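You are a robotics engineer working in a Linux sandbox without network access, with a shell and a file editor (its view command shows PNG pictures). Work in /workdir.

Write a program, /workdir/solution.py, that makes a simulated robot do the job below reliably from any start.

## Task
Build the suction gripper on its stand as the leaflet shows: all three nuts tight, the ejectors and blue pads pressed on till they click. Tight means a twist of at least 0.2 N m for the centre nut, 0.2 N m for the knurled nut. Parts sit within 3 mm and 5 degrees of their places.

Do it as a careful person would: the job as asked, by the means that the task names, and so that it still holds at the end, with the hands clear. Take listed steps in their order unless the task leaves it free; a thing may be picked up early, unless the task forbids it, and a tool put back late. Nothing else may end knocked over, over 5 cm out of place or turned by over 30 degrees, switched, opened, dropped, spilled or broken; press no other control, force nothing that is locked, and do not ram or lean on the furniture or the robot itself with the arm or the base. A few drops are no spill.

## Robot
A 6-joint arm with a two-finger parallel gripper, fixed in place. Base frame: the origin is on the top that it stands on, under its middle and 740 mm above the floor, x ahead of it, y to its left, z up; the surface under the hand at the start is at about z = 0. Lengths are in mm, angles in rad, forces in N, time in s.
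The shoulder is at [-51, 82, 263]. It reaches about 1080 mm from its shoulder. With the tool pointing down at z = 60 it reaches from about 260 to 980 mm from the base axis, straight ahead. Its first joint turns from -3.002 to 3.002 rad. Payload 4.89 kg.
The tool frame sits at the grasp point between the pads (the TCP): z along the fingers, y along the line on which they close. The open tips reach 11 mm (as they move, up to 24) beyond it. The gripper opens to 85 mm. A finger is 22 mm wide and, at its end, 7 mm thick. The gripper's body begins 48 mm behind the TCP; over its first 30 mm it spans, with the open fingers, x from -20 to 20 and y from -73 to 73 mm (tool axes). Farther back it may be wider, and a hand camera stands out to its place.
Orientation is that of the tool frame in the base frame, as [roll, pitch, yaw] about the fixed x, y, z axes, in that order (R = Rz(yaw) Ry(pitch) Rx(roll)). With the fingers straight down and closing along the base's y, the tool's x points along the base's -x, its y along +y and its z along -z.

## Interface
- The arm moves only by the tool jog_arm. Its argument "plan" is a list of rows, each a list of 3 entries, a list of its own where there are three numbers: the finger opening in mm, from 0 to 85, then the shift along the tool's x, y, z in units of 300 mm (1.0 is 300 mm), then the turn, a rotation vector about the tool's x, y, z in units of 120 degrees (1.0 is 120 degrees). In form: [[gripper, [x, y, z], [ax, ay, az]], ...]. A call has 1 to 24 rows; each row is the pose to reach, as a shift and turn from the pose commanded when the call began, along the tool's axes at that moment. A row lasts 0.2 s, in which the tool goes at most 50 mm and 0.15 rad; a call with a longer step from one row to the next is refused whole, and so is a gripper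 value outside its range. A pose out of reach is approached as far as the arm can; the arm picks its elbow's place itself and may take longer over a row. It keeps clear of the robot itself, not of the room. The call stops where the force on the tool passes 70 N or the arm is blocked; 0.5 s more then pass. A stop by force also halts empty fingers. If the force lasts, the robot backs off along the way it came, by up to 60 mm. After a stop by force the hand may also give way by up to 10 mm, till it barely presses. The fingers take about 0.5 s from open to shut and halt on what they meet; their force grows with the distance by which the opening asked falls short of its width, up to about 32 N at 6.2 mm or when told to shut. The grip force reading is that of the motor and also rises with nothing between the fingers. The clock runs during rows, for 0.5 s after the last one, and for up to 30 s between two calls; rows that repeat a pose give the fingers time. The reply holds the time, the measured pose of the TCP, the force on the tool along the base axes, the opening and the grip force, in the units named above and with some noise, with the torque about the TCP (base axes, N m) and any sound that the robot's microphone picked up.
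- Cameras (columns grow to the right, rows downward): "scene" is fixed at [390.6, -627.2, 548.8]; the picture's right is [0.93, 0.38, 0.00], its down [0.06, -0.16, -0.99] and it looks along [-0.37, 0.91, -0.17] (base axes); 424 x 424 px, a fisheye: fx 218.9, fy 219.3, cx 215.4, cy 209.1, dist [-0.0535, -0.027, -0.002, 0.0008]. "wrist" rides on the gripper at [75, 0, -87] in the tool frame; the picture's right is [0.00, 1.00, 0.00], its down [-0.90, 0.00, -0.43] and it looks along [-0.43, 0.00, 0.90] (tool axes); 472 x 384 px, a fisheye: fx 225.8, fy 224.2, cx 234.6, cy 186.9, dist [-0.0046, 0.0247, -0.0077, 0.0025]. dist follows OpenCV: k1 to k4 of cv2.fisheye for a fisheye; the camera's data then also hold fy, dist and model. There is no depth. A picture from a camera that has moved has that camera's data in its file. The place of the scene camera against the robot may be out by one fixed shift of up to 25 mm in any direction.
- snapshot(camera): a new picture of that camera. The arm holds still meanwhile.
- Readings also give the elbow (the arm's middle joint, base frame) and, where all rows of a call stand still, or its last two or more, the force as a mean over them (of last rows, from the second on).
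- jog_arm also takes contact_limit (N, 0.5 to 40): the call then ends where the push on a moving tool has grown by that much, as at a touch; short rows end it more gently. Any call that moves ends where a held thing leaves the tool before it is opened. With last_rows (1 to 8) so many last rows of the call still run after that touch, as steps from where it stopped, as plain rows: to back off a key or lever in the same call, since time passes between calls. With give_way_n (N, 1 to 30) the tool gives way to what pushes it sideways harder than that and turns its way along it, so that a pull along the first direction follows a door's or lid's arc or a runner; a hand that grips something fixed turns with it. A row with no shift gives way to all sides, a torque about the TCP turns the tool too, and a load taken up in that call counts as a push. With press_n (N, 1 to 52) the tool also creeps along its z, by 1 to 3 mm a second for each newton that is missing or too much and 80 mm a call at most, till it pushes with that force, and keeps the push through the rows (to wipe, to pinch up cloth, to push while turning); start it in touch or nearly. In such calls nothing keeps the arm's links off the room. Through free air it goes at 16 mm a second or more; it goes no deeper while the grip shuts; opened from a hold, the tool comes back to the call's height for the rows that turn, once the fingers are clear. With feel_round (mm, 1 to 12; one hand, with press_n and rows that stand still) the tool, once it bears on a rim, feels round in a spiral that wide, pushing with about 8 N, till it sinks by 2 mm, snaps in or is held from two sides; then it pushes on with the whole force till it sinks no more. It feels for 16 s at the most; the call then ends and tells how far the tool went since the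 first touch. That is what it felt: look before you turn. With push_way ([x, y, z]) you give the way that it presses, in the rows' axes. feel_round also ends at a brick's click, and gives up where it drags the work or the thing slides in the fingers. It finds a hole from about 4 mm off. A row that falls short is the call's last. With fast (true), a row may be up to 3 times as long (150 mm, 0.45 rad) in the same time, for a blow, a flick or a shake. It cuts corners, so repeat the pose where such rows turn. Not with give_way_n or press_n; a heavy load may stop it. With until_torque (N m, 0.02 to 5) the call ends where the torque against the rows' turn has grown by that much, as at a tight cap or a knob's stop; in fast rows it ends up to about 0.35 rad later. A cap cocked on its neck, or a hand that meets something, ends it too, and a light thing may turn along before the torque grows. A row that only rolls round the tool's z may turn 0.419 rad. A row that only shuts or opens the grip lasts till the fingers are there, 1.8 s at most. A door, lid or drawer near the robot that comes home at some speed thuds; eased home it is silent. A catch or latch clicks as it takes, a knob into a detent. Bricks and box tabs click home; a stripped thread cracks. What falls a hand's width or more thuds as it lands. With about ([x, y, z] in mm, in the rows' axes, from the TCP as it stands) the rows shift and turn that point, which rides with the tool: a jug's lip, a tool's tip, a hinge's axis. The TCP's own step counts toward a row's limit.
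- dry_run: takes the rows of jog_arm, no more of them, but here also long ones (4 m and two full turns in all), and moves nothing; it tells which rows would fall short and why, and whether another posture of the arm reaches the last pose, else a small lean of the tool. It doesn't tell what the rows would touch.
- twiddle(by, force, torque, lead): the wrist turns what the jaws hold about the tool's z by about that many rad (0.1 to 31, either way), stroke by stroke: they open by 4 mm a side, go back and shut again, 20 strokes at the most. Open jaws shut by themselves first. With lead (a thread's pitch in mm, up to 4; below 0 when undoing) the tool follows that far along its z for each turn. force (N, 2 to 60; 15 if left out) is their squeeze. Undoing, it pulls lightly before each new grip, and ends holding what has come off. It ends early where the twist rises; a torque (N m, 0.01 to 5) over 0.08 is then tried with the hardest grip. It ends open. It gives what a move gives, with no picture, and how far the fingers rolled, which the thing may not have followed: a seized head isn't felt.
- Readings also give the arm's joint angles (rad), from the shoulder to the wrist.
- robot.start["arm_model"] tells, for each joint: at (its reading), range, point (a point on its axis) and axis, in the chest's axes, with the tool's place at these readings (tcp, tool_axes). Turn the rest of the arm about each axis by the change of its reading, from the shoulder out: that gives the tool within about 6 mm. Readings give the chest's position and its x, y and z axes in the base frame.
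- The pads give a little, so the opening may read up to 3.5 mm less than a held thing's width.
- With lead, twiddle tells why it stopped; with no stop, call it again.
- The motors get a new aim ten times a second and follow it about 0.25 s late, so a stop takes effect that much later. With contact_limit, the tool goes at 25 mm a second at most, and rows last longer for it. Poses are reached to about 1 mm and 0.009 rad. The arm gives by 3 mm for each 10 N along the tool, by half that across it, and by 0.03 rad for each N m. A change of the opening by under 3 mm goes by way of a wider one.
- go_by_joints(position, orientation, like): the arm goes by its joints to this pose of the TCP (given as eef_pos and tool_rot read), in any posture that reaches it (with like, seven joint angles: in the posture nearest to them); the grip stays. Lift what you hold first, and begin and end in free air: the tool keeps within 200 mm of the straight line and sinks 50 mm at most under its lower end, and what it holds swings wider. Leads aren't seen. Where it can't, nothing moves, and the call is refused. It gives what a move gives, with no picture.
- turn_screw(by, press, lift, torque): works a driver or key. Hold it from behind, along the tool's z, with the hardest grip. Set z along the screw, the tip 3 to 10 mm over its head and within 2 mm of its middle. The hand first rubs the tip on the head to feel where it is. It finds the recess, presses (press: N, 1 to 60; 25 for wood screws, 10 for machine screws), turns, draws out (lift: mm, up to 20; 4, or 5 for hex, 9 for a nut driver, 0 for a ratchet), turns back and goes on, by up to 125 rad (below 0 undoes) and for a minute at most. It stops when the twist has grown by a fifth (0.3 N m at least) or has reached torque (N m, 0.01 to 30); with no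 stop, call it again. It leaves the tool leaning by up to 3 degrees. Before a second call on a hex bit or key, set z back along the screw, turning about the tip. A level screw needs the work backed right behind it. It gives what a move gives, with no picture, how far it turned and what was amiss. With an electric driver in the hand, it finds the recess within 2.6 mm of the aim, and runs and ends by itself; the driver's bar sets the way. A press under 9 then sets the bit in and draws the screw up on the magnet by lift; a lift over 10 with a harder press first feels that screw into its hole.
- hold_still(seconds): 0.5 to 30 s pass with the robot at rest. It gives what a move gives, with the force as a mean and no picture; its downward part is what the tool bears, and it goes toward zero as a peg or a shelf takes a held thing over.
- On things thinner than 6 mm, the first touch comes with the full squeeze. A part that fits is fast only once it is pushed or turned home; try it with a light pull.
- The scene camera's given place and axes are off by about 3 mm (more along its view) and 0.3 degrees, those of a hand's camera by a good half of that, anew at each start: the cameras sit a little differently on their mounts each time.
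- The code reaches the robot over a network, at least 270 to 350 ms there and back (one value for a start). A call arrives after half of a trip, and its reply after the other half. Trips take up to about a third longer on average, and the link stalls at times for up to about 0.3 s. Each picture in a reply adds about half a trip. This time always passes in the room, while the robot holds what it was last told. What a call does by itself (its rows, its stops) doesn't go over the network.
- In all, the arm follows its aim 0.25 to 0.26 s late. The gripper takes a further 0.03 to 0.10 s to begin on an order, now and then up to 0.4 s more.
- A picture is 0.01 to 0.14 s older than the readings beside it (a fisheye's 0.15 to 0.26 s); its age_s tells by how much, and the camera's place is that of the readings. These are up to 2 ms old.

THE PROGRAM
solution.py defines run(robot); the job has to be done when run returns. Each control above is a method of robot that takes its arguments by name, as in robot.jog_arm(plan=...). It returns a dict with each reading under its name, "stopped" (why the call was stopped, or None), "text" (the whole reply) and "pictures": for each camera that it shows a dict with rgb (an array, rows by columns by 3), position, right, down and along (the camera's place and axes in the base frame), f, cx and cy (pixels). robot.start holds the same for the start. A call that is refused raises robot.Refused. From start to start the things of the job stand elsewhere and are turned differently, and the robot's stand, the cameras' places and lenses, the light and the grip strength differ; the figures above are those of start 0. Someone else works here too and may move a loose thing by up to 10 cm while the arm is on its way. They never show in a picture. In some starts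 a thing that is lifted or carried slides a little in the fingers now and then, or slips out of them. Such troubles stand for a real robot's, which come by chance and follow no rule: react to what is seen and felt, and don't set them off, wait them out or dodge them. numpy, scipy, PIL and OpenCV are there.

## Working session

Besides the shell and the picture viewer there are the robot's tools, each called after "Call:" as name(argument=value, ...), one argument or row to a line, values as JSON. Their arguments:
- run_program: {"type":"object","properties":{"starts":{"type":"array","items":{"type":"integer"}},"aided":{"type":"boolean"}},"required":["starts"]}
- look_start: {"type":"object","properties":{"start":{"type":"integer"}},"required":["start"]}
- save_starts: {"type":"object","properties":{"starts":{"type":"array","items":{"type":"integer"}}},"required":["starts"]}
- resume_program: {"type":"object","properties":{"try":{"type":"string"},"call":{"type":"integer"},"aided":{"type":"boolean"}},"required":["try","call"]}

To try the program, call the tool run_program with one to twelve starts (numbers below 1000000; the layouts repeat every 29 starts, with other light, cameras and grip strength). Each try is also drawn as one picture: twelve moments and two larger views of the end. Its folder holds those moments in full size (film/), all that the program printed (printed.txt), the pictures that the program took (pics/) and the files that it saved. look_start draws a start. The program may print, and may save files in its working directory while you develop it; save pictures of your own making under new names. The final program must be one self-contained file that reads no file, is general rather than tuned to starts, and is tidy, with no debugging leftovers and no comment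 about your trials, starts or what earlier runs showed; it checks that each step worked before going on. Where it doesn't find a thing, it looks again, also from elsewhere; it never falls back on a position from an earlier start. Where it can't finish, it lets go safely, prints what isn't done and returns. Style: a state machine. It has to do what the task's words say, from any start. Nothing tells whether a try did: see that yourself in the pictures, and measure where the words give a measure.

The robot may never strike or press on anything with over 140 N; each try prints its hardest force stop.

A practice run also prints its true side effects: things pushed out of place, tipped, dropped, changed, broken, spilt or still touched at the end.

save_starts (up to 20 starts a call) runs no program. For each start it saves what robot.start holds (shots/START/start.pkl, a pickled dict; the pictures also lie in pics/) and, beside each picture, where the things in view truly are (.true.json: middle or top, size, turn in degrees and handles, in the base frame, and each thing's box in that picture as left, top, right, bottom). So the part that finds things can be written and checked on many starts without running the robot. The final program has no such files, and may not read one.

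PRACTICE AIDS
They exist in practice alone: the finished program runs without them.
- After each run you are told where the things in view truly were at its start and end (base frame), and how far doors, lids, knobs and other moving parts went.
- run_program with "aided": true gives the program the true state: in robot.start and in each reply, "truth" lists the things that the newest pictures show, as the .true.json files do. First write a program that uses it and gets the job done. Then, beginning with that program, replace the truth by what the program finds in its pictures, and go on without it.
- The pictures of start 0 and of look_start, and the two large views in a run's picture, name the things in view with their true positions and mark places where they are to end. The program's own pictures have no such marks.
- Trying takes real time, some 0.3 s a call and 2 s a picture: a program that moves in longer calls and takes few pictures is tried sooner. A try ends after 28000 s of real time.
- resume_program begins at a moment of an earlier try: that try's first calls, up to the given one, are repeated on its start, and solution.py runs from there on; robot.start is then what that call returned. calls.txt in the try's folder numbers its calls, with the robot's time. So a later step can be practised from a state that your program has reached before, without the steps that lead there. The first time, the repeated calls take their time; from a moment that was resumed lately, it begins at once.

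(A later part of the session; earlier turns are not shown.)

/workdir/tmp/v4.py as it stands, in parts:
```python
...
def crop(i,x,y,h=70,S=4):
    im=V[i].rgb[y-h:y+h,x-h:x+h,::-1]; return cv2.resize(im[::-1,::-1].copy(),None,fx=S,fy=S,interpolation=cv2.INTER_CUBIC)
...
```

Call:
run_program(
  starts=[1467,1468,1469,1470,1471,1472,1473,1474,1475,1476,1477,1478],
)

```text
start 1467: the program ran to its end; ended at 1659 s after 638 calls; force stops 0; side effects: none; picture: runs/042_start1467/film.png
truly, at the start (base frame, mm): flange adapter middle [429.0, 94.0, 10.0], turned -31.0 degrees; cross beam middle [445.0, 500.0, 33.0], turned 90.0 degrees; pad plate middle [375.0, 271.0, 32.0], turned 44.0 degrees; pad plate middle [241.0, 408.0, 28.0], turned 177.0 degrees; centre nut middle [486.0, 203.0, 7.0], turned 24.0 degrees; knurled nut middle [339.0, 351.0, 7.0], turned 81.0 degrees; vacuum ejector middle [378.0, 660.0, 18.0], turned 130.0 degrees; vacuum ejector middle [265.0, 970.0, 18.0], turned -151.0 degrees; suction pad middle [279.0, 921.0, 18.0], turned -133.0 degrees; suction pad middle [155.0, 843.0, 10.0], turned -113.0 degrees; suction pad middle [484.0, 677.0, 10.0], turned -173.0 degrees; suction pad middle [245.0, 651.0, 10.0], turned 128.0 degrees; suction pad middle [366.0, 730.0, 10.0], turned 140.0 degrees; suction pad middle [353.0, 587.0, 10.0], turned 119.0 degrees; suction pad middle [419.0, 799.0, 10.0], turned -30.0 degrees; suction pad middle [225.0, 749.0, 18.0], turned 75.0 degrees
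truly, at the end (base frame, mm): flange adapter middle [275.0, 499.0, 60.0], turned 90.0 degrees; cross beam middle [275.0, 499.0, 87.0], turned 90.0 degrees; pad plate middle [275.0, 622.0, 103.0], turned 90.0 degrees; pad plate middle [275.0, 378.0, 103.0], turned 90.0 degrees; centre nut middle [275.0, 500.0, 89.0], turned 26.0 degrees; knurled nut middle [275.0, 377.0, 97.0], turned 48.0 degrees; knurled nut middle [275.0, 621.0, 97.0], turned 127.0 degrees; vacuum ejector middle [275.0, 435.0, 100.0], turned 91.0 degrees; vacuum ejector middle [275.0, 563.0, 100.0], turned -90.0 degrees; suction pad middle [326.0, 395.0, 126.0], turned -163.0 degrees; suction pad middle [326.0, 361.0, 126.0], turned -115.0 degrees; suction pad middle [326.0, 605.0, 126.0], turned -145.0 degrees; suction pad middle [224.0, 639.0, 126.0], turned 131.0 degrees; suction pad middle [326.0, 639.0, 126.0], turned 140.0 degrees; suction pad middle [224.0, 395.0, 126.0], turned 118.0 degrees; suction pad middle [224.0, 361.0, 126.0], turned -31.0 degrees
   88.9 s  found 16 of 17 parts
  202.9 s  put the pad plate aside
  239.8 s  put the pad aside
  265.4 s  put the pad aside
  288.3 s  put the pad aside
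  319.8 s  put the ejector aside
  350.4 s  put the ejector aside
  376.7 s  put the knurled nut aside
  415.8 s  the flange adapter is on
  526.7 s  the cross beam is on
  758.1 s  the centre nut is on
  863.7 s  the pad plate is on
  905.9 s  the pad plate is on
 1120.9 s  the knurled nut is on
 1341.7 s  the knurled nut is on
 1379.0 s  the ejector is on
 1407.7 s  the ejector is on
 1435.8 s  the pad is on
 1461.4 s  the pad is on
 1490.6 s  the pad is on
 1518.7 s  the pad is on
 1546.4 s  the pad is on
 1583.5 s  the pad is on
 1618.5 s  the pad is on
 1654.8 s  the pad is on
the gripper is built

start 1468: the program ran to its end; ended at 1396 s after 512 calls; force stops 0; side effects: none; picture: runs/042_start1468/film.png
truly, at the start (base frame, mm): flange adapter middle [365.0, 381.0, 10.0], turned -170.0 degrees; cross beam middle [444.0, 500.0, 33.0], turned 90.0 degrees; pad plate middle [395.0, 245.0, 21.0], turned -50.0 degrees; pad plate middle [486.0, 24.0, 21.0], turned -4.0 degrees; centre nut middle [119.0, 376.0, 7.0], turned -145.0 degrees; knurled nut middle [441.0, -11.0, 7.0], turned -43.0 degrees; knurled nut middle [418.0, 57.0, 7.0], turned -21.0 degrees; vacuum ejector middle [381.0, 684.0, 18.0], turned 99.0 degrees; vacuum ejector middle [119.0, 897.0, 18.0], turned 126.0 degrees; suction pad middle [408.0, 789.0, 10.0], turned 114.0 degrees; suction pad middle [320.0, 634.0, 10.0], turned 40.0 degrees; suction pad middle [248.0, 964.0, 10.0], turned -114.0 degrees; suction pad middle [393.0, 957.0, 10.0], turned -51.0 degrees; suction pad middle [272.0, 623.0, 10.0], turned -140.0 degrees
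truly, at the end (base frame, mm): flange adapter middle [274.0, 500.0, 60.0], turned -90.0 degrees; cross beam middle [274.0, 500.0, 87.0], turned 90.0 degrees; pad plate middle [274.0, 377.0, 103.0], turned -90.0 degrees; pad plate middle [274.0, 622.0, 103.0], turned 90.0 degrees; centre nut middle [274.0, 500.0, 89.0], turned -170.0 degrees; knurled nut middle [274.0, 622.0, 97.0], turned -6.0 degrees; knurled nut middle [274.0, 378.0, 97.0], turned 11.0 degrees; vacuum ejector middle [274.0, 436.0, 100.0], turned 89.0 degrees; vacuum ejector middle [274.0, 564.0, 100.0], turned 91.0 degrees; suction pad middle [325.0, 639.0, 126.0], turned 112.0 degrees; suction pad middle [325.0, 360.0, 126.0], turned 42.0 degrees; suction pad middle [223.0, 604.0, 126.0], turned -117.0 degrees; suction pad middle [223.0, 360.0, 126.0], turned -131.0 degrees; suction pad middle [325.0, 605.0, 126.0], turned -31.0 degrees; suction pad middle [325.0, 394.0, 126.0], turned -21.0 degrees; suction pad middle [223.0, 638.0, 126.0], turned -49.0 degrees
   86.8 s  found 16 of 17 parts
  156.4 s  put the pad aside
  181.5 s  put the pad aside
  204.5 s  put the pad aside
  227.9 s  put the pad aside
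  253.2 s  put the pad aside
  290.7 s  the flange adapter is on
  321.6 s  the cross beam is on
  542.2 s  the centre nut is on
  575.8 s  the pad plate is on
  614.3 s  the pad plate is on
  845.6 s  the knurled nut is on
 1076.2 s  the knurled nut is on
 1110.3 s  the ejector is on
 1145.5 s  the ejector is on
 1172.2 s  the pad is on
 1205.5 s  the pad is on
 1237.3 s  the pad is on
 1270.4 s  the pad is on
 1301.1 s  the pad is on
 1330.4 s  the pad is on
 1359.2 s  the pad is on
 1391.6 s  the pad is on
the gripper is built

start 1469: the program ran to its end; ended at 1588 s after 599 calls; force stops 0; side effects: none; picture: runs/042_start1469/film.png
truly, at the start (base frame, mm): flange adapter middle [533.0, 7.0, 10.0], turned 28.0 degrees; cross beam middle [464.0, 196.0, 26.0], turned -99.0 degrees; pad plate middle [228.0, -171.0, 28.0], turned -55.0 degrees; pad plate middle [415.0, -75.0, 21.0], turned -145.0 degrees; centre nut middle [577.0, -56.0, 7.0], turned 173.0 degrees; knurled nut middle [372.0, 116.0, 7.0], turned 126.0 degrees; knurled nut middle [262.0, -196.0, 7.0], turned -96.0 degrees; vacuum ejector middle [769.0, 300.0, 18.0], turned -167.0 degrees; vacuum ejector middle [723.0, 253.0, 18.0], turned 93.0 degrees; suction pad middle [701.0, 155.0, 14.0], turned 28.0 degrees; suction pad middle [608.0, 323.0, 10.0], turned -94.0 degrees; suction pad middle [685.0, 568.0, 10.0], turned -123.0 degrees; suction pad middle [819.0, 610.0, 10.0], turned 137.0 degrees; suction pad middle [603.0, 111.0, 10.0], turned -38.0 degrees; suction pad middle [737.0, 420.0, 18.0], turned -70.0 degrees; suction pad middle [954.0, 394.0, 10.0], turned -152.0 degrees
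truly, at the end (base frame, mm): flange adapter middle [549.0, 229.0, 60.0], turned 45.0 degrees; cross beam middle [548.0, 229.0, 87.0], turned -135.0 degrees; pad plate middle [635.0, 316.0, 103.0], turned 46.0 degrees; pad plate middle [462.0, 143.0, 103.0], turned -135.0 degrees; centre nut middle [549.0, 229.0, 89.0], turned 174.0 degrees; knurled nut middle [462.0, 143.0, 97.0], turned 100.0 degrees; knurled nut middle [635.0, 316.0, 97.0], turned -29.0 degrees; vacuum ejector middle [594.0, 274.0, 100.0], turned -135.0 degrees; vacuum ejector middle [503.0, 184.0, 100.0], turned -135.0 degrees; suction pad middle [510.0, 119.0, 126.0], turned -1.0 degrees; suction pad middle [413.0, 167.0, 126.0], turned -62.0 degrees; suction pad middle [683.0, 293.0, 126.0], turned 91.0 degrees; suction pad middle [609.0, 363.0, 126.0], turned 137.0 degrees; suction pad middle [486.0, 95.0, 126.0], turned -9.0 degrees; suction pad middle [438.0, 191.0, 126.0], turned -73.0 degrees; suction pad middle [660.0, 268.0, 126.0], turned -150.0 degrees
   80.4 s  found 16 of 17 parts
  129.1 s  put the pad aside
  153.5 s  put the pad aside
  176.4 s  put the pad aside
  201.2 s  put the pad aside
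  236.9 s  the flange adapter is on
  271.9 s  the cross beam is on
  518.2 s  the centre nut is on
  549.6 s  the pad plate is on
  585.9 s  put the pad plate aside
  629.5 s  the pad plate is on
  860.9 s  the knurled nut is on
  895.1 s  put the knurled nut aside
 1125.7 s  the knurled nut is on
 1178.7 s  the ejector is on
 1215.1 s  the ejector is on
 1242.8 s  the pad is on
 1277.6 s  the pad is on
 1308.1 s  the pad is on
 1344.3 s  the pad is on
 1381.7 s  the pad is on
 1411.2 s  the pad is on
 1428.4 s  put_on: the pad slipped out of the fingers
 1482.0 s  put the pad aside
 1518.3 s  put the pad aside
 1552.5 s  the pad is on
 1582.9 s  the pad is on
the gripper is built

start 1470: the program ran to its end; ended at 1644 s after 606 calls; force stops 0; side effects: none; picture: runs/042_start1470/film.png
truly, at the start (base frame, mm): flange adapter middle [421.0, -87.0, 10.0], turned 143.0 degrees; cross beam middle [597.0, 110.0, 33.0], turned 45.0 degrees; pad plate middle [274.0, -80.0, 28.0], turned -52.0 degrees; pad plate middle [398.0, 79.0, 30.0], turned -20.0 degrees; centre nut middle [534.0, 120.0, 7.0], turned 54.0 degrees; knurled nut middle [275.0, -123.0, 9.0], turned -58.0 degrees; vacuum ejector middle [649.0, 566.0, 18.0], turned -27.0 degrees; vacuum ejector middle [826.0, 436.0, 18.0], turned 32.0 degrees; suction pad middle [664.0, 610.0, 10.0], turned 130.0 degrees; suction pad middle [588.0, 485.0, 10.0], turned -56.0 degrees; suction pad middle [594.0, 323.0, 10.0], turned -179.0 degrees; suction pad middle [770.0, 243.0, 10.0], turned 160.0 degrees; suction pad middle [514.0, 197.0, 20.0], turned 106.0 degrees; suction pad middle [380.0, 313.0, 10.0], turned -17.0 degrees; suction pad middle [472.0, 420.0, 10.0], turned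 27.0 degrees; leaflet middle [334.0, 492.0, 133.0], turned 50.0 degrees
truly, at the end (base frame, mm): flange adapter middle [477.0, 230.0, 60.0], turned -135.0 degrees; cross beam middle [477.0, 230.0, 87.0], turned 45.0 degrees; pad plate middle [390.0, 144.0, 103.0], turned -135.0 degrees; pad plate middle [564.0, 317.0, 103.0], turned -135.0 degrees; centre nut middle [477.0, 230.0, 89.0], turned 52.0 degrees; knurled nut middle [564.0, 316.0, 97.0], turned -31.0 degrees; knurled nut middle [391.0, 144.0, 97.0], turned -27.0 degrees; vacuum ejector middle [432.0, 185.0, 100.0], turned 46.0 degrees; vacuum ejector middle [522.0, 275.0, 100.0], turned -135.0 degrees; suction pad middle [540.0, 365.0, 126.0], turned 130.0 degrees; suction pad middle [515.0, 341.0, 126.0], turned -54.0 degrees; suction pad middle [438.0, 120.0, 126.0], turned -179.0 degrees; suction pad middle [587.0, 269.0, 126.0], turned 158.0 degrees; suction pad middle [414.0, 96.0, 127.0], turned -44.0 degrees; suction pad middle [612.0, 293.0, 126.0], turned 161.0 degrees; suction pad middle [342.0, 168.0, 126.0], turned -47.0 degrees
   84.3 s  found 16 of 17 parts
  204.7 s  put the pad plate aside
  242.8 s  put the pad aside
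  269.3 s  put the knurled nut aside
  308.1 s  the flange adapter is on
  344.7 s  the cross beam is on
  584.6 s  the centre nut is on
  621.5 s  put the pad plate aside
  672.6 s  the pad plate is on
  726.5 s  the pad plate is on
  971.8 s  the knurled nut is on
 1004.4 s  put the knurled nut aside
 1251.7 s  the knurled nut is on
 1292.1 s  the ejector is on
 1314.2 s  put_on: the ejector slipped out of the fingers
 1381.2 s  the ejector is on
 1422.1 s  the pad is on
 1454.5 s  the pad is on
 1484.6 s  the pad is on
 1513.5 s  the pad is on
 1544.4 s  the pad is on
 1578.3 s  the pad is on
 1607.0 s  the pad is on
 1638.9 s  the pad is on
the gripper is built

start 1471: the program ran to its end; ended at 1519 s after 579 calls; force stops 0; side effects: none; picture: runs/042_start1471/film.png
truly, at the start (base frame, mm): flange adapter middle [515.0, 76.0, 10.0], turned -89.0 degrees; cross beam middle [565.0, 7.0, 32.0], turned -136.0 degrees; pad plate middle [299.0, -132.0, 30.0], turned 73.0 degrees; pad plate middle [382.0, 36.0, 29.0], turned 62.0 degrees; centre nut middle [228.0, -180.0, 7.0], turned -139.0 degrees; knurled nut middle [403.0, -110.0, 7.0], turned 104.0 degrees; knurled nut middle [306.0, 163.0, 7.0], turned 136.0 degrees; vacuum ejector middle [741.0, 228.0, 18.0], turned 140.0 degrees; vacuum ejector middle [793.0, 288.0, 18.0], turned 3.0 degrees; suction pad middle [644.0, 214.0, 10.0], turned 14.0 degrees; suction pad middle [559.0, 336.0, 10.0], turned -128.0 degrees; suction pad middle [842.0, 231.0, 10.0], turned -167.0 degrees; suction pad middle [589.0, 230.0, 10.0], turned -123.0 degrees; suction pad middle [502.0, 399.0, 10.0], turned 53.0 degrees; suction pad middle [629.0, 476.0, 10.0], turned 152.0 degrees;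 suction pad middle [711.0, 573.0, 10.0], turned -47.0 degrees
truly, at the end (base frame, mm): flange adapter middle [513.0, 195.0, 60.0], turned -135.0 degrees; cross beam middle [512.0, 195.0, 87.0], turned -135.0 degrees; pad plate middle [598.0, 281.0, 103.0], turned -135.0 degrees; pad plate middle [426.0, 109.0, 103.0], turned 45.0 degrees; centre nut middle [513.0, 195.0, 89.0], turned -79.0 degrees; knurled nut middle [599.0, 281.0, 97.0], turned 150.0 degrees; knurled nut middle [426.0, 109.0, 97.0], turned 118.0 degrees; vacuum ejector middle [467.0, 150.0, 100.0], turned -134.0 degrees; vacuum ejector middle [557.0, 240.0, 100.0], turned 45.0 degrees; suction pad middle [402.0, 157.0, 126.0], turned 14.0 degrees; suction pad middle [378.0, 133.0, 126.0], turned -154.0 degrees; suction pad middle [622.0, 233.0, 126.0], turned -166.0 degrees; suction pad middle [450.0, 61.0, 126.0], turned -122.0 degrees; suction pad middle [474.0, 85.0, 126.0], turned 49.0 degrees; suction pad middle [646.0, 257.0, 126.0], turned 12.0 degrees; suction pad middle [550.0, 305.0, 126.0], turned 153.0 degrees
   78.7 s  found 14 of 17 parts
  146.2 s  put the pad plate aside
  172.9 s  put the pad aside
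  196.9 s  put the pad aside
  220.6 s  put the pad aside
  242.7 s  put the pad aside
  274.8 s  the flange adapter is on
  305.6 s  the cross beam is on
  341.9 s  put the centre nut aside
  565.6 s  the centre nut is on
  602.8 s  the pad plate is on
  630.7 s  put the pad plate aside
  676.4 s  the pad plate is on
  710.8 s  put the knurled nut aside
  951.3 s  the knurled nut is on
 1169.3 s  the knurled nut is on
 1205.0 s  the ejector is on
 1235.0 s  the ejector is on
 1269.2 s  the pad is on
 1308.0 s  the pad is on
 1347.2 s  the pad is on
 1382.2 s  the pad is on
 1425.1 s  the pad is on
 1457.7 s  the pad is on
 1486.4 s  the pad is on
 1514.7 s  the pad is on
the gripper is built

start 1472: the program ran to its end; ended at 1937 s after 739 calls; force stops 0; side effects: none; picture: runs/042_start1472/film.png
truly, at the start (base frame, mm): flange adapter middle [363.0, 404.0, 10.0], turned 108.0 degrees; cross beam middle [480.0, 489.0, 29.0], turned -98.0 degrees; pad plate middle [446.0, 205.0, 30.0], turned 156.0 degrees; pad plate middle [187.0, 346.0, 21.0], turned 89.0 degrees; centre nut middle [156.0, 261.0, 7.0], turned 173.0 degrees; knurled nut middle [296.0, 388.0, 7.0], turned 174.0 degrees; vacuum ejector middle [127.0, 576.0, 18.0], turned -175.0 degrees; vacuum ejector middle [411.0, 896.0, 18.0], turned -70.0 degrees; suction pad middle [459.0, 739.0, 10.0], turned -94.0 degrees; suction pad middle [144.0, 784.0, 10.0], turned -146.0 degrees; suction pad middle [403.0, 814.0, 10.0], turned -42.0 degrees; suction pad middle [227.0, 634.0, 10.0], turned 107.0 degrees; suction pad middle [124.0, 503.0, 10.0], turned -84.0 degrees; suction pad middle [163.0, 863.0, 10.0], turned -28.0 degrees; suction pad middle [418.0, 739.0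, 10.0], turned -85.0 degrees; suction pad middle [88.0, 855.0, 10.0], turned 109.0 degrees
truly, at the end (base frame, mm): flange adapter middle [275.0, 500.0, 60.0], turned 89.0 degrees; cross beam middle [275.0, 499.0, 87.0], turned -90.0 degrees; pad plate middle [275.0, 621.0, 103.0], turned -90.0 degrees; pad plate middle [275.0, 378.0, 103.0], turned 90.0 degrees; centre nut middle [275.0, 500.0, 89.0], turned 145.0 degrees; knurled nut middle [275.0, 377.0, 97.0], turned 176.0 degrees; knurled nut middle [275.0, 621.0, 97.0], turned 109.0 degrees; vacuum ejector middle [275.0, 435.0, 100.0], turned -89.0 degrees; vacuum ejector middle [275.0, 563.0, 100.0], turned -90.0 degrees; suction pad middle [326.0, 604.0, 126.0], turned -94.0 degrees; suction pad middle [224.0, 395.0, 126.0], turned -146.0 degrees; suction pad middle [326.0, 638.0, 127.0], turned -42.0 degrees; suction pad middle [224.0, 361.0, 126.0], turned -163.0 degrees; suction pad middle [326.0, 361.0, 126.0], turned -117.0 degrees; suction pad middle [224.0, 604.0, 126.0], turned -27.0 degrees; suction pad middle [326.0, 395.0, 126.0], turned -84.0 degrees
   85.1 s  found 13 of 17 parts
  252.9 s  put the pad plate aside
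  294.9 s  put the pad aside
  320.7 s  put the ejector aside
  346.2 s  put the knurled nut aside
  385.9 s  the flange adapter is on
  494.5 s  the cross beam is on
  539.6 s  put the centre nut aside
  762.3 s  the centre nut is on
  860.5 s  the pad plate is on
  984.2 s  put_aside: the pad plate slipped out of the fingers
 1050.5 s  put the pad plate aside
 1095.9 s  put the pad plate aside
 1143.5 s  the pad plate is on
 1368.5 s  the knurled nut is on
 1600.0 s  the knurled nut is on
 1635.4 s  the ejector is on
 1669.6 s  the ejector is on
 1702.4 s  the pad is on
 1736.6 s  the pad is on
 1766.3 s  the pad is on
 1802.4 s  the pad is on
 1835.9 s  the pad is on
 1871.0 s  the pad is on
 1904.9 s  the pad is on
 1932.7 s  the pad is on
the gripper is built

start 1473: the program ran to its end; ended at 1667 s after 562 calls; force stops 0; side effects: none; picture: runs/042_start1473/film.png
truly, at the start (base frame, mm): flange adapter middle [456.0, -8.0, 10.0], turned -52.0 degrees; cross beam middle [259.0, 500.0, 25.0], turned -35.0 degrees; pad plate middle [425.0, 56.0, 21.0], turned -29.0 degrees; pad plate middle [327.0, 227.0, 23.0], turned 25.0 degrees; centre nut middle [258.0, -119.0, 8.0], turned -141.0 degrees; knurled nut middle [169.0, 192.0, 8.0], turned -66.0 degrees; knurled nut middle [378.0, 247.0, 8.0], turned -24.0 degrees; vacuum ejector middle [451.0, 594.0, 18.0], turned 177.0 degrees; vacuum ejector middle [444.0, 773.0, 18.0], turned -5.0 degrees; suction pad middle [353.0, 790.0, 11.0], turned -77.0 degrees; suction pad middle [73.0, 682.0, 11.0], turned 8.0 degrees; suction pad middle [387.0, 858.0, 11.0], turned 19.0 degrees; suction pad middle [442.0, 877.0, 11.0], turned -26.0 degrees; suction pad middle [493.0, 688.0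, 11.0], turned 158.0 degrees; suction pad middle [131.0, 655.0, 11.0], turned -8.0 degrees; suction pad middle [171.0, 737.0, 11.0], turned 90.0 degrees
truly, at the end (base frame, mm): flange adapter middle [275.0, 400.0, 60.0], turned 90.0 degrees; cross beam middle [275.0, 400.0, 87.0], turned -90.0 degrees; pad plate middle [275.0, 521.0, 103.0], turned -90.0 degrees; pad plate middle [275.0, 277.0, 103.0], turned -89.0 degrees; centre nut middle [275.0, 400.0, 89.0], turned -45.0 degrees; knurled nut middle [275.0, 522.0, 97.0], turned -63.0 degrees; knurled nut middle [275.0, 278.0, 97.0], turned -48.0 degrees; vacuum ejector middle [275.0, 336.0, 100.0], turned -90.0 degrees; vacuum ejector middle [276.0, 464.0, 100.0], turned 90.0 degrees; suction pad middle [326.0, 538.0, 126.0], turned -76.0 degrees; suction pad middle [223.0, 294.0, 126.0], turned -17.0 degrees; suction pad middle [224.0, 538.0, 126.0], turned 18.0 degrees; suction pad middle [326.0, 504.0, 126.0], turned -57.0 degrees; suction pad middle [325.0, 295.0, 126.0], turned -172.0 degrees; suction pad middle [224.0, 260.0, 126.0], turned -130.0 degrees; suction pad middle [224.0, 504.0, 126.0], turned 60.0 degrees
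   79.6 s  found 16 of 17 parts
  129.5 s  put the pad plate aside
  156.9 s  put the pad aside
  204.4 s  the flange adapter is on
  237.5 s  the cross beam is on
  272.2 s  put the centre nut aside
  519.9 s  the centre nut is on
  575.0 s  the pad plate is on
  613.4 s  the pad plate is on
  862.9 s  the knurled nut is on
  897.1 s  put the knurled nut aside
 1237.1 s  the knurled nut is on
 1270.0 s  the ejector is on
 1312.2 s  the ejector is on
 1346.3 s  the pad is on
 1375.9 s  put the pad aside
 1421.1 s  the pad is on
 1456.7 s  the pad is on
 1484.3 s  put the pad aside
 1532.1 s  the pad is on
 1575.5 s  the pad is on
 1603.7 s  the pad is on
 1632.4 s  the pad is on
 1662.4 s  the pad is on
the gripper is built

start 1474: the program ran to its end; ended at 1758 s after 636 calls; force stops 0; side effects: none; picture: runs/042_start1474/film.png
truly, at the start (base frame, mm): flange adapter middle [340.0, 195.0, 10.0], turned 55.0 degrees; cross beam middle [739.0, 176.0, 32.0], turned 62.0 degrees; pad plate middle [325.0, -143.0, 21.0], turned 76.0 degrees; pad plate middle [451.0, 102.0, 21.0], turned 67.0 degrees; centre nut middle [179.0, -75.0, 7.0], turned -173.0 degrees; knurled nut middle [572.0, -43.0, 7.0], turned -62.0 degrees; knurled nut middle [474.0, -50.0, 7.0], turned -149.0 degrees; vacuum ejector middle [602.0, 560.0, 18.0], turned 8.0 degrees; vacuum ejector middle [646.0, 322.0, 18.0], turned -20.0 degrees; suction pad middle [574.0, 385.0, 10.0], turned 159.0 degrees; suction pad middle [551.0, 300.0, 20.0], turned 4.0 degrees; suction pad middle [939.0, 438.0, 10.0], turned -128.0 degrees; suction pad middle [868.0, 296.0, 10.0], turned 154.0 degrees; suction pad middle [761.0, 339.0, 10.0], turned -99.0 degrees; suction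 pad middle [388.0, 275.0, 10.0], turned 69.0 degrees; suction pad middle [550.0, 427.0, 10.0], turned 73.0 degrees
truly, at the end (base frame, mm): flange adapter middle [547.0, 230.0, 60.0], turned 45.0 degrees; cross beam middle [548.0, 230.0, 87.0], turned 45.0 degrees; pad plate middle [461.0, 144.0, 103.0], turned 45.0 degrees; pad plate middle [633.0, 317.0, 103.0], turned 45.0 degrees; centre nut middle [548.0, 230.0, 89.0], turned -166.0 degrees; knurled nut middle [634.0, 317.0, 97.0], turned -59.0 degrees; knurled nut middle [462.0, 144.0, 97.0], turned -138.0 degrees; vacuum ejector middle [593.0, 275.0, 100.0], turned -135.0 degrees; vacuum ejector middle [503.0, 185.0, 100.0], turned 45.0 degrees; suction pad middle [510.0, 120.0, 126.0], turned 164.0 degrees; suction pad middle [413.0, 168.0, 127.0], turned -26.0 degrees; suction pad middle [585.0, 340.0, 126.0], turned -123.0 degrees; suction pad middle [609.0, 365.0, 126.0], turned 152.0 degrees; suction pad middle [658.0, 269.0, 126.0], turned -101.0 degrees; suction pad middle [486.0, 96.0, 126.0], turned 36.0 degrees; suction pad middle [437.0, 192.0, 127.0], turned 74.0 degrees
   83.5 s  found 15 of 17 parts
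  158.2 s  put the pad plate aside
  191.0 s  put the pad aside
  213.2 s  put the pad aside
  236.0 s  put the pad aside
  261.7 s  put the ejector aside
  295.8 s  the flange adapter is on
  327.7 s  the cross beam is on
  358.7 s  put the centre nut aside
  718.8 s  the centre nut is on
  753.7 s  put the pad plate aside
  801.5 s  the pad plate is on
  822.4 s  put_on: the pad plate slipped out of the fingers
  868.1 s  the pad plate is on
 1097.2 s  the knurled nut is on
 1343.0 s  the knurled nut is on
 1369.9 s  put_aside: something lies on the spot
 1377.7 s  put_aside: something lies on the spot
 1385.7 s  put_aside: something lies on the spot
 1395.5 s  put the ejector aside
 1451.0 s  the ejector is on
 1500.9 s  the ejector is on
 1532.9 s  the pad is on
 1565.4 s  the pad is on
 1606.1 s  the pad is on
 1638.9 s  the pad is on
 1668.6 s  the pad is on
 1699.5 s  the pad is on
 1724.9 s  the pad is on
 1753.0 s  the pad is on
the gripper is built

start 1475: the program ran to its end; ended at 1721 s after 580 calls; force stops 0; side effects: none; picture: runs/042_start1475/film.png
truly, at the start (base frame, mm): flange adapter middle [435.0, 83.0, 10.0], turned -133.0 degrees; cross beam middle [597.0, 110.0, 33.0], turned 45.0 degrees; pad plate middle [246.0, 131.0, 31.0], turned -14.0 degrees; pad plate middle [347.0, -114.0, 21.0], turned -154.0 degrees; centre nut middle [468.0, -97.0, 7.0], turned -20.0 degrees; knurled nut middle [298.0, 151.0, 7.0], turned 62.0 degrees; knurled nut middle [560.0, 166.0, 7.0], turned -15.0 degrees; vacuum ejector middle [846.0, 565.0, 18.0], turned 132.0 degrees; vacuum ejector middle [707.0, 277.0, 18.0], turned 128.0 degrees; suction pad middle [483.0, 382.0, 10.0], turned 95.0 degrees; suction pad middle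 [602.0, 431.0, 18.0], turned 153.0 degrees; suction pad middle [768.0, 382.0, 10.0], turned -98.0 degrees; suction pad middle [851.0, 418.0, 10.0], turned 143.0 degrees; suction pad middle [573.0, 368.0, 10.0], turned 179.0 degrees; suction pad middle [573.0, 293.0, 10.0], turned -22.0 degrees; suction pad middle [683.0, 417.0, 18.0], turned -169.0 degrees
truly, at the end (base frame, mm): flange adapter middle [477.0, 230.0, 60.0], turned -135.0 degrees; cross beam middle [477.0, 230.0, 87.0], turned 45.0 degrees; pad plate middle [390.0, 143.0, 103.0], turned -135.0 degrees; pad plate middle [562.0, 316.0, 103.0], turned -135.0 degrees; centre nut middle [477.0, 230.0, 89.0], turned -21.0 degrees; knurled nut middle [391.0, 143.0, 97.0], turned 51.0 degrees; knurled nut middle [563.0, 316.0, 97.0], turned -16.0 degrees; vacuum ejector middle [522.0, 275.0, 100.0], turned -134.0 degrees; vacuum ejector middle [432.0, 184.0, 100.0], turned -133.0 degrees; suction pad middle [439.0, 119.0, 126.0], turned 127.0 degrees; suction pad middle [587.0, 268.0, 126.0], turned 151.0 degrees; suction pad middle [611.0, 292.0, 126.0], turned -96.0 degrees; suction pad middle [538.0, 364.0, 126.0], turned 147.0 degrees; suction pad middle [342.0, 167.0, 126.0], turned 148.0 degrees; suction pad middle [415.0, 95.0, 126.0], turned -117.0 degrees; suction pad middle [514.0, 340.0, 126.0], turned -166.0 degrees
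   85.4 s  found 16 of 17 parts
  159.5 s  put the pad plate aside
  198.3 s  put the pad aside
  223.7 s  put the pad aside
  249.1 s  put the ejector aside
  284.6 s  put the knurled nut aside
  321.4 s  the flange adapter is on
  352.0 s  the cross beam is on
  800.2 s  the centre nut is on
  826.7 s  put the pad aside
  859.7 s  the pad plate is on
  905.4 s  the pad plate is on
 1166.9 s  the knurled nut is on
 1401.7 s  the knurled nut is on
 1435.5 s  the ejector is on
 1472.4 s  the ejector is on
 1501.0 s  the pad is on
 1533.7 s  the pad is on
 1562.8 s  the pad is on
 1596.6 s  the pad is on
 1628.3 s  the pad is on
 1658.2 s  the pad is on
 1686.3 s  the pad is on
 1716.8 s  the pad is on
the gripper is built

start 1476: the program ran to its end; ended at 1397 s after 525 calls; force stops 0; side effects: none; picture: runs/042_start1476/film.png
truly, at the start (base frame, mm): flange adapter middle [407.0, 37.0, 10.0], turned 99.0 degrees; cross beam middle [412.0, 458.0, 31.0], turned 98.0 degrees; pad plate middle [277.0, 334.0, 23.0], turned 58.0 degrees; pad plate middle [460.0, 207.0, 21.0], turned -81.0 degrees; centre nut middle [494.0, 294.0, 7.0], turned -171.0 degrees; knurled nut middle [388.0, 140.0, 7.0], turned 161.0 degrees; knurled nut middle [508.0, 358.0, 7.0], turned -55.0 degrees; vacuum ejector middle [453.0, 682.0, 18.0], turned 111.0 degrees; vacuum ejector middle [350.0, 663.0, 18.0], turned 143.0 degrees; suction pad middle [403.0, 724.0, 10.0], turned 64.0 degrees; suction pad middle [337.0, 801.0, 10.0], turned 16.0 degrees; suction pad middle [281.0, 642.0, 10.0], turned 20.0 degrees; suction pad middle [141.0, 898.0, 10.0], turned 28.0 degrees; suction pad middle [297.0, 538.0, 20.0], turned -47.0 degrees; suction pad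 middle [207.0, 764.0, 18.0], turned -68.0 degrees; suction pad middle [233.0, 624.0, 10.0], turned -58.0 degrees
truly, at the end (base frame, mm): flange adapter middle [275.0, 499.0, 60.0], turned 90.0 degrees; cross beam middle [275.0, 500.0, 87.0], turned 90.0 degrees; pad plate middle [274.0, 621.0, 103.0], turned 90.0 degrees; pad plate middle [275.0, 378.0, 103.0], turned -90.0 degrees; centre nut middle [275.0, 500.0, 89.0], turned -179.0 degrees; knurled nut middle [275.0, 622.0, 97.0], turned -163.0 degrees; knurled nut middle [275.0, 378.0, 97.0], turned -86.0 degrees; vacuum ejector middle [275.0, 564.0, 100.0], turned 90.0 degrees; vacuum ejector middle [275.0, 436.0, 100.0], turned -89.0 degrees; suction pad middle [325.0, 604.0, 126.0], turned 65.0 degrees; suction pad middle [223.0, 604.0, 126.0], turned 76.0 degrees; suction pad middle [224.0, 360.0, 126.0], turned 18.0 degrees; suction pad middle [223.0, 638.0, 126.0], turned 31.0 degrees; suction pad middle [325.0, 638.0, 126.0], turned -149.0 degrees; suction pad middle [326.0, 361.0, 126.0], turned -48.0 degrees; suction pad middle [224.0, 394.0, 127.0], turned -96.0 degrees
   77.7 s  found 16 of 17 parts
  135.8 s  put the pad plate aside
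  162.8 s  put the pad aside
  189.6 s  put the pad aside
  218.5 s  put the pad aside
  249.7 s  put the ejector aside
  289.3 s  the flange adapter is on
  326.6 s  the cross beam is on
  548.4 s  the centre nut is on
  581.1 s  the pad plate is on
  612.1 s  the pad plate is on
  841.1 s  the knurled nut is on
 1067.5 s  the knurled nut is on
 1101.4 s  the ejector is on
 1132.7 s  the ejector is on
 1163.3 s  the pad is on
 1194.7 s  the pad is on
 1229.2 s  the pad is on
 1263.8 s  the pad is on
 1295.6 s  the pad is on
 1327.2 s  the pad is on
 1360.7 s  the pad is on
 1392.5 s  the pad is on
the gripper is built

start 1477: the program ran to its end; ended at 1329 s after 487 calls; force stops 0; side effects: none; picture: runs/042_start1477/film.png
truly, at the start (base frame, mm): flange adapter middle [175.0, 374.0, 10.0], turned 161.0 degrees; cross beam middle [445.0, 414.0, 33.0], turned -78.0 degrees; pad plate middle [299.0, 340.0, 21.0], turned -75.0 degrees; pad plate middle [464.0, 184.0, 21.0], turned 92.0 degrees; centre nut middle [398.0, 365.0, 7.0], turned -45.0 degrees; knurled nut middle [368.0, 174.0, 7.0], turned 58.0 degrees; knurled nut middle [336.0, 102.0, 7.0], turned -33.0 degrees; vacuum ejector middle [368.0, 470.0, 18.0], turned 96.0 degrees; vacuum ejector middle [393.0, 744.0, 18.0], turned -126.0 degrees; suction pad middle [137.0, 807.0, 10.0], turned 121.0 degrees; suction pad middle [389.0, 671.0, 10.0], turned -91.0 degrees; suction pad middle [257.0, 763.0, 18.0], turned 33.0 degrees; suction pad middle [298.0, 718.0, 18.0], turned -89.0 degrees; suction pad middle [446.0, 721.0, 10.0], turned 145.0 degrees; suction pad middle [488.0, 810.0, 10.0], turned -162.0 degrees; suction pad middle [173.0, 543.0, 10.0], turned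 89.0 degrees
truly, at the end (base frame, mm): flange adapter middle [275.0, 500.0, 60.0], turned 90.0 degrees; cross beam middle [275.0, 499.0, 87.0], turned -90.0 degrees; pad plate middle [275.0, 621.0, 103.0], turned 90.0 degrees; pad plate middle [274.0, 377.0, 103.0], turned 90.0 degrees; centre nut middle [275.0, 500.0, 89.0], turned -34.0 degrees; knurled nut middle [275.0, 377.0, 97.0], turned 60.0 degrees; knurled nut middle [275.0, 621.0, 97.0], turned -4.0 degrees; vacuum ejector middle [275.0, 435.0, 100.0], turned 91.0 degrees; vacuum ejector middle [275.0, 563.0, 100.0], turned -90.0 degrees; suction pad middle [224.0, 604.0, 126.0], turned 121.0 degrees; suction pad middle [325.0, 394.0, 126.0], turned -120.0 degrees; suction pad middle [326.0, 604.0, 126.0], turned 34.0 degrees; suction pad middle [223.0, 394.0, 126.0], turned -89.0 degrees; suction pad middle [325.0, 638.0, 126.0], turned 144.0 degrees; suction pad middle [224.0, 638.0, 126.0], turned -164.0 degrees; suction pad middle [325.0, 360.0, 126.0], turned 60.0 degrees
   87.2 s  found 17 of 17 parts
  126.2 s  put the pad plate aside
  151.6 s  put the pad aside
  180.8 s  the flange adapter is on
  214.9 s  the cross beam is on
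  431.4 s  the centre nut is on
  466.0 s  the pad plate is on
  504.4 s  the pad plate is on
  741.6 s  the knurled nut is on
  770.8 s  put the knurled nut aside
 1018.6 s  the knurled nut is on
 1048.7 s  the ejector is on
 1078.0 s  the ejector is on
 1106.4 s  the pad is on
 1137.7 s  the pad is on
 1171.8 s  the pad is on
 1205.8 s  the pad is on
 1236.0 s  the pad is on
 1268.7 s  the pad is on
 1297.6 s  the pad is on
 1324.2 s  the pad is on
the gripper is built

start 1478: the program ran to its end; ended at 1531 s after 591 calls; force stops 0; side effects: none; picture: runs/042_start1478/film.png
truly, at the start (base frame, mm): flange adapter middle [581.0, 130.0, 10.0], turned 88.0 degrees; cross beam middle [634.0, 74.0, 33.0], turned 45.0 degrees; pad plate middle [468.0, -49.0, 21.0], turned -139.0 degrees; pad plate middle [318.0, -249.0, 21.0], turned 173.0 degrees; centre nut middle [443.0, -156.0, 7.0], turned -116.0 degrees; knurled nut middle [382.0, 89.0, 7.0], turned -164.0 degrees; knurled nut middle [448.0, 41.0, 7.0], turned -71.0 degrees; vacuum ejector middle [699.0, 61.0, 18.0], turned -178.0 degrees; vacuum ejector middle [646.0, 199.0, 18.0], turned 175.0 degrees; suction pad middle [630.0, 286.0, 10.0], turned -143.0 degrees; suction pad middle [511.0, 324.0, 10.0], turned 33.0 degrees; suction pad middle [682.0, 256.0, 10.0], turned -144.0 degrees; suction pad middle [714.0, 415.0, 18.0], turned -49.0 degrees; suction pad middle [634.0, 308.0, 10.0], turned 1.0 degrees; suction pad middle [706.0, 361.0, 18.0], turned -76.0 degrees; suction pad middle [829.0, 331.0, 10.0], turned -71.0 degrees
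truly, at the end (base frame, mm): flange adapter middle [513.0, 194.0, 60.0], turned 45.0 degrees; cross beam middle [513.0, 194.0, 87.0], turned 45.0 degrees; pad plate middle [427.0, 108.0, 103.0], turned -135.0 degrees; pad plate middle [599.0, 280.0, 103.0], turned -135.0 degrees; centre nut middle [513.0, 194.0, 89.0], turned -80.0 degrees; knurled nut middle [427.0, 108.0, 97.0], turned -173.0 degrees; knurled nut middle [599.0, 280.0, 97.0], turned -61.0 degrees; vacuum ejector middle [468.0, 149.0, 100.0], turned -134.0 degrees; vacuum ejector middle [558.0, 239.0, 100.0], turned -135.0 degrees; suction pad middle [379.0, 132.0, 126.0], turned -115.0 degrees; suction pad middle [451.0, 60.0, 126.0], turned 1.0 degrees; suction pad middle [475.0, 84.0, 126.0], turned -82.0 degrees; suction pad middle [551.0, 304.0, 126.0], turned -50.0 degrees; suction pad middle [403.0, 156.0, 126.0], turned 24.0 degrees; suction pad middle [623.0, 232.0, 126.0], turned -76.0 degrees; suction pad middle [647.0, 256.0, 126.0], turned -71.0 degrees
   86.9 s  found 12 of 17 parts
  187.9 s  put the pad aside
  217.0 s  put the pad aside
  243.9 s  put the knurled nut aside
  269.1 s  put the knurled nut aside
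  292.9 s  put the pad aside
  317.8 s  put the pad aside
  354.0 s  put the pad aside
  380.5 s  put the ejector aside
  411.9 s  the flange adapter is on
  443.4 s  the cross beam is on
  658.6 s  the centre nut is on
  690.2 s  the pad plate is on
  727.5 s  the pad plate is on
  954.9 s  the knurled nut is on
 1174.0 s  the knurled nut is on
 1202.8 s  the ejector is on
 1234.3 s  the ejector is on
 1265.9 s  the pad is on
 1302.5 s  the pad is on
 1339.8 s  the pad is on
 1376.6 s  put the pad aside
 1409.3 s  the pad is on
 1436.9 s  the pad is on
 1466.2 s  the pad is on
 1494.2 s  the pad is on
 1526.2 s  the pad is on
the gripper is built
```

```bash
cd /workdir; ls -la solution.py; wc -l solution.py; ls runs | tail -15; ls runs/042_start1474; ls runs/042_start1474/film
```

```text
-rw-r--r-- 1 agent agent 127276 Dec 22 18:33 solution.py
2504 solution.py
041_start1761
041_start1762
041_start1763
042_start1467
042_start1468
042_start1469
042_start1470
042_start1471
042_start1472
042_start1473
042_start1474
042_start1475
042_start1476
042_start1477
042_start1478
calls.txt
film
film.png
pics
printed.txt
solution.py
00_0s.png
01_46s.png
02_74s.png
03_150s.png
04_212s.png
05_265s.png
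06_377s.png
07_625s.png
08_970s.png
09_1425s.png
10_1581s.png
11_1758s.png
```

View /workdir/runs/042_start1474/film.png

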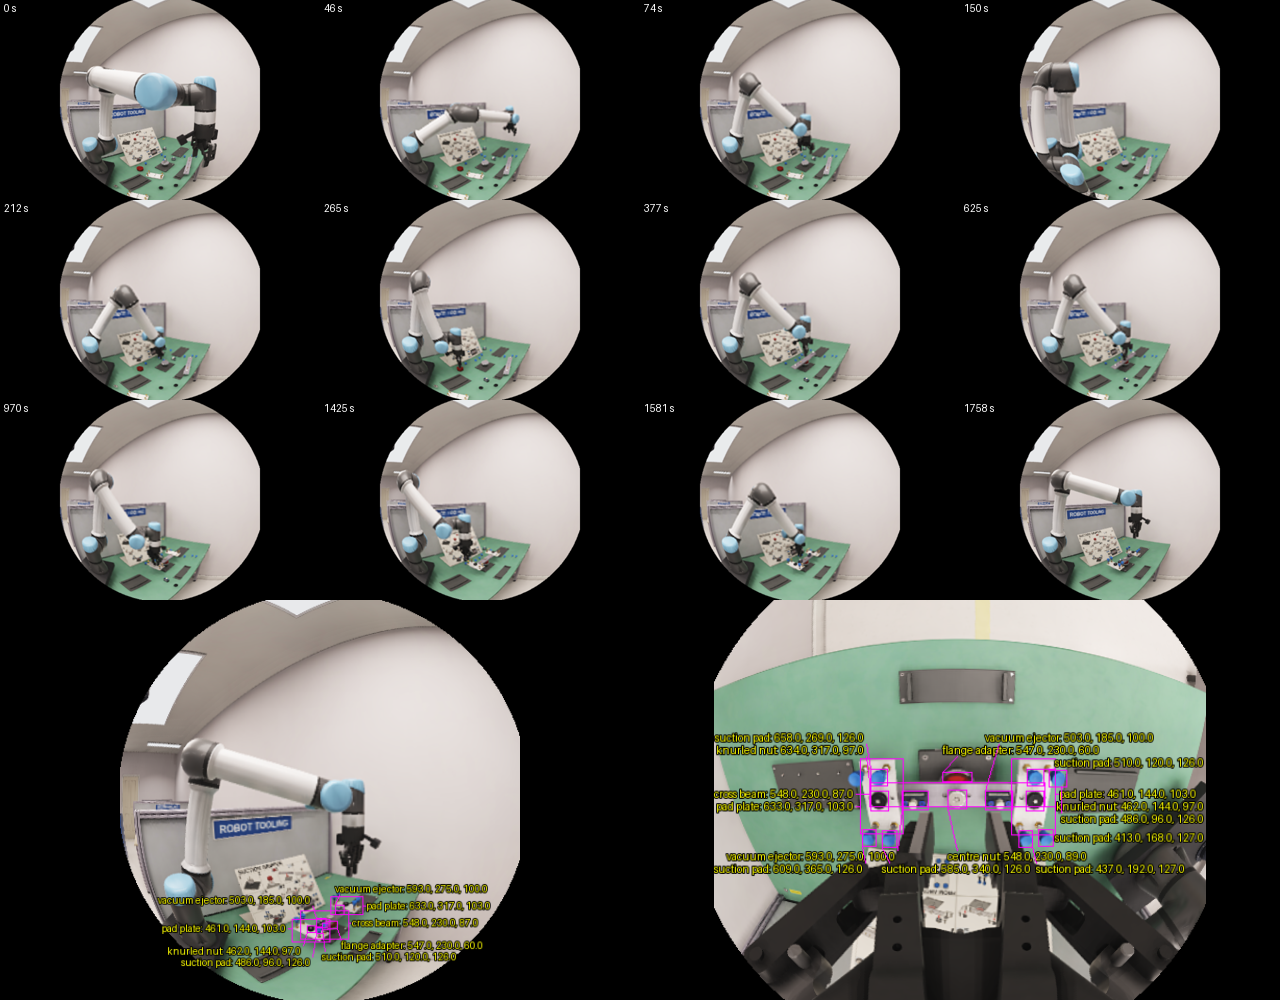

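```bash
cd /workdir; for d in runs/042_start*; do cmp -s solution.py $d/solution.py && echo -n "same " ; echo "$d: $(ls $d/pics/*wrist.png | sort -V | tail -1) | $(tail -2 $d/printed.txt | tr '\n' '|' | cut -c1-160)"; done
python3 - <<'E'
import glob,re,os
from PIL import Image, ImageDraw
ds=sorted(glob.glob('/workdir/runs/042_start*'))
W,H=560,280
m=Image.new('RGB',(W*3,H*4))
for i,d in enumerate(ds):
    fs=sorted(glob.glob(d+'/pics/*wrist.png'),key=lambda f:int(re.match(r'\d+',os.path.basename(f)).group()))
    im=Image.open(d+'/film.png').convert('RGB').crop((820,735,1100,875)).resize((W,H),Image.LANCZOS)
    ImageDraw.Draw(im).text((4,4),d[-4:],fill=(255,0,0))
    m.paste(im,((i%3)*W,(i//3)*H))
m.save('/tmp/end_montage_042.png')
E
grep -il "slip\|lost\|left the" runs/042_start*/printed.txt
```

```text
same runs/042_start1467: runs/042_start1467/pics/694_wrist.png |  1654.8 s  the pad is on|the gripper is built|
same runs/042_start1468: runs/042_start1468/pics/559_wrist.png |  1391.6 s  the pad is on|the gripper is built|
same runs/042_start1469: runs/042_start1469/pics/651_wrist.png |  1582.9 s  the pad is on|the gripper is built|
same runs/042_start1470: runs/042_start1470/pics/659_wrist.png |  1638.9 s  the pad is on|the gripper is built|
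same runs/042_start1471: runs/042_start1471/pics/631_wrist.png |  1514.7 s  the pad is on|the gripper is built|
same runs/042_start1472: runs/042_start1472/pics/797_wrist.png |  1932.7 s  the pad is on|the gripper is built|
same runs/042_start1473: runs/042_start1473/pics/613_wrist.png |  1662.4 s  the pad is on|the gripper is built|
same runs/042_start1474: runs/042_start1474/pics/687_wrist.png |  1753.0 s  the pad is on|the gripper is built|
same runs/042_start1475: runs/042_start1475/pics/629_wrist.png |  1716.8 s  the pad is on|the gripper is built|
same runs/042_start1476: runs/042_start1476/pics/572_wrist.png |  1392.5 s  the pad is on|the gripper is built|
same runs/042_start1477: runs/042_start1477/pics/533_wrist.png |  1324.2 s  the pad is on|the gripper is built|
same runs/042_start1478: runs/042_start1478/pics/643_wrist.png |  1526.2 s  the pad is on|the gripper is built|
runs/042_start1469/printed.txt
runs/042_start1470/printed.txt
runs/042_start1472/printed.txt
runs/042_start1474/printed.txt
```

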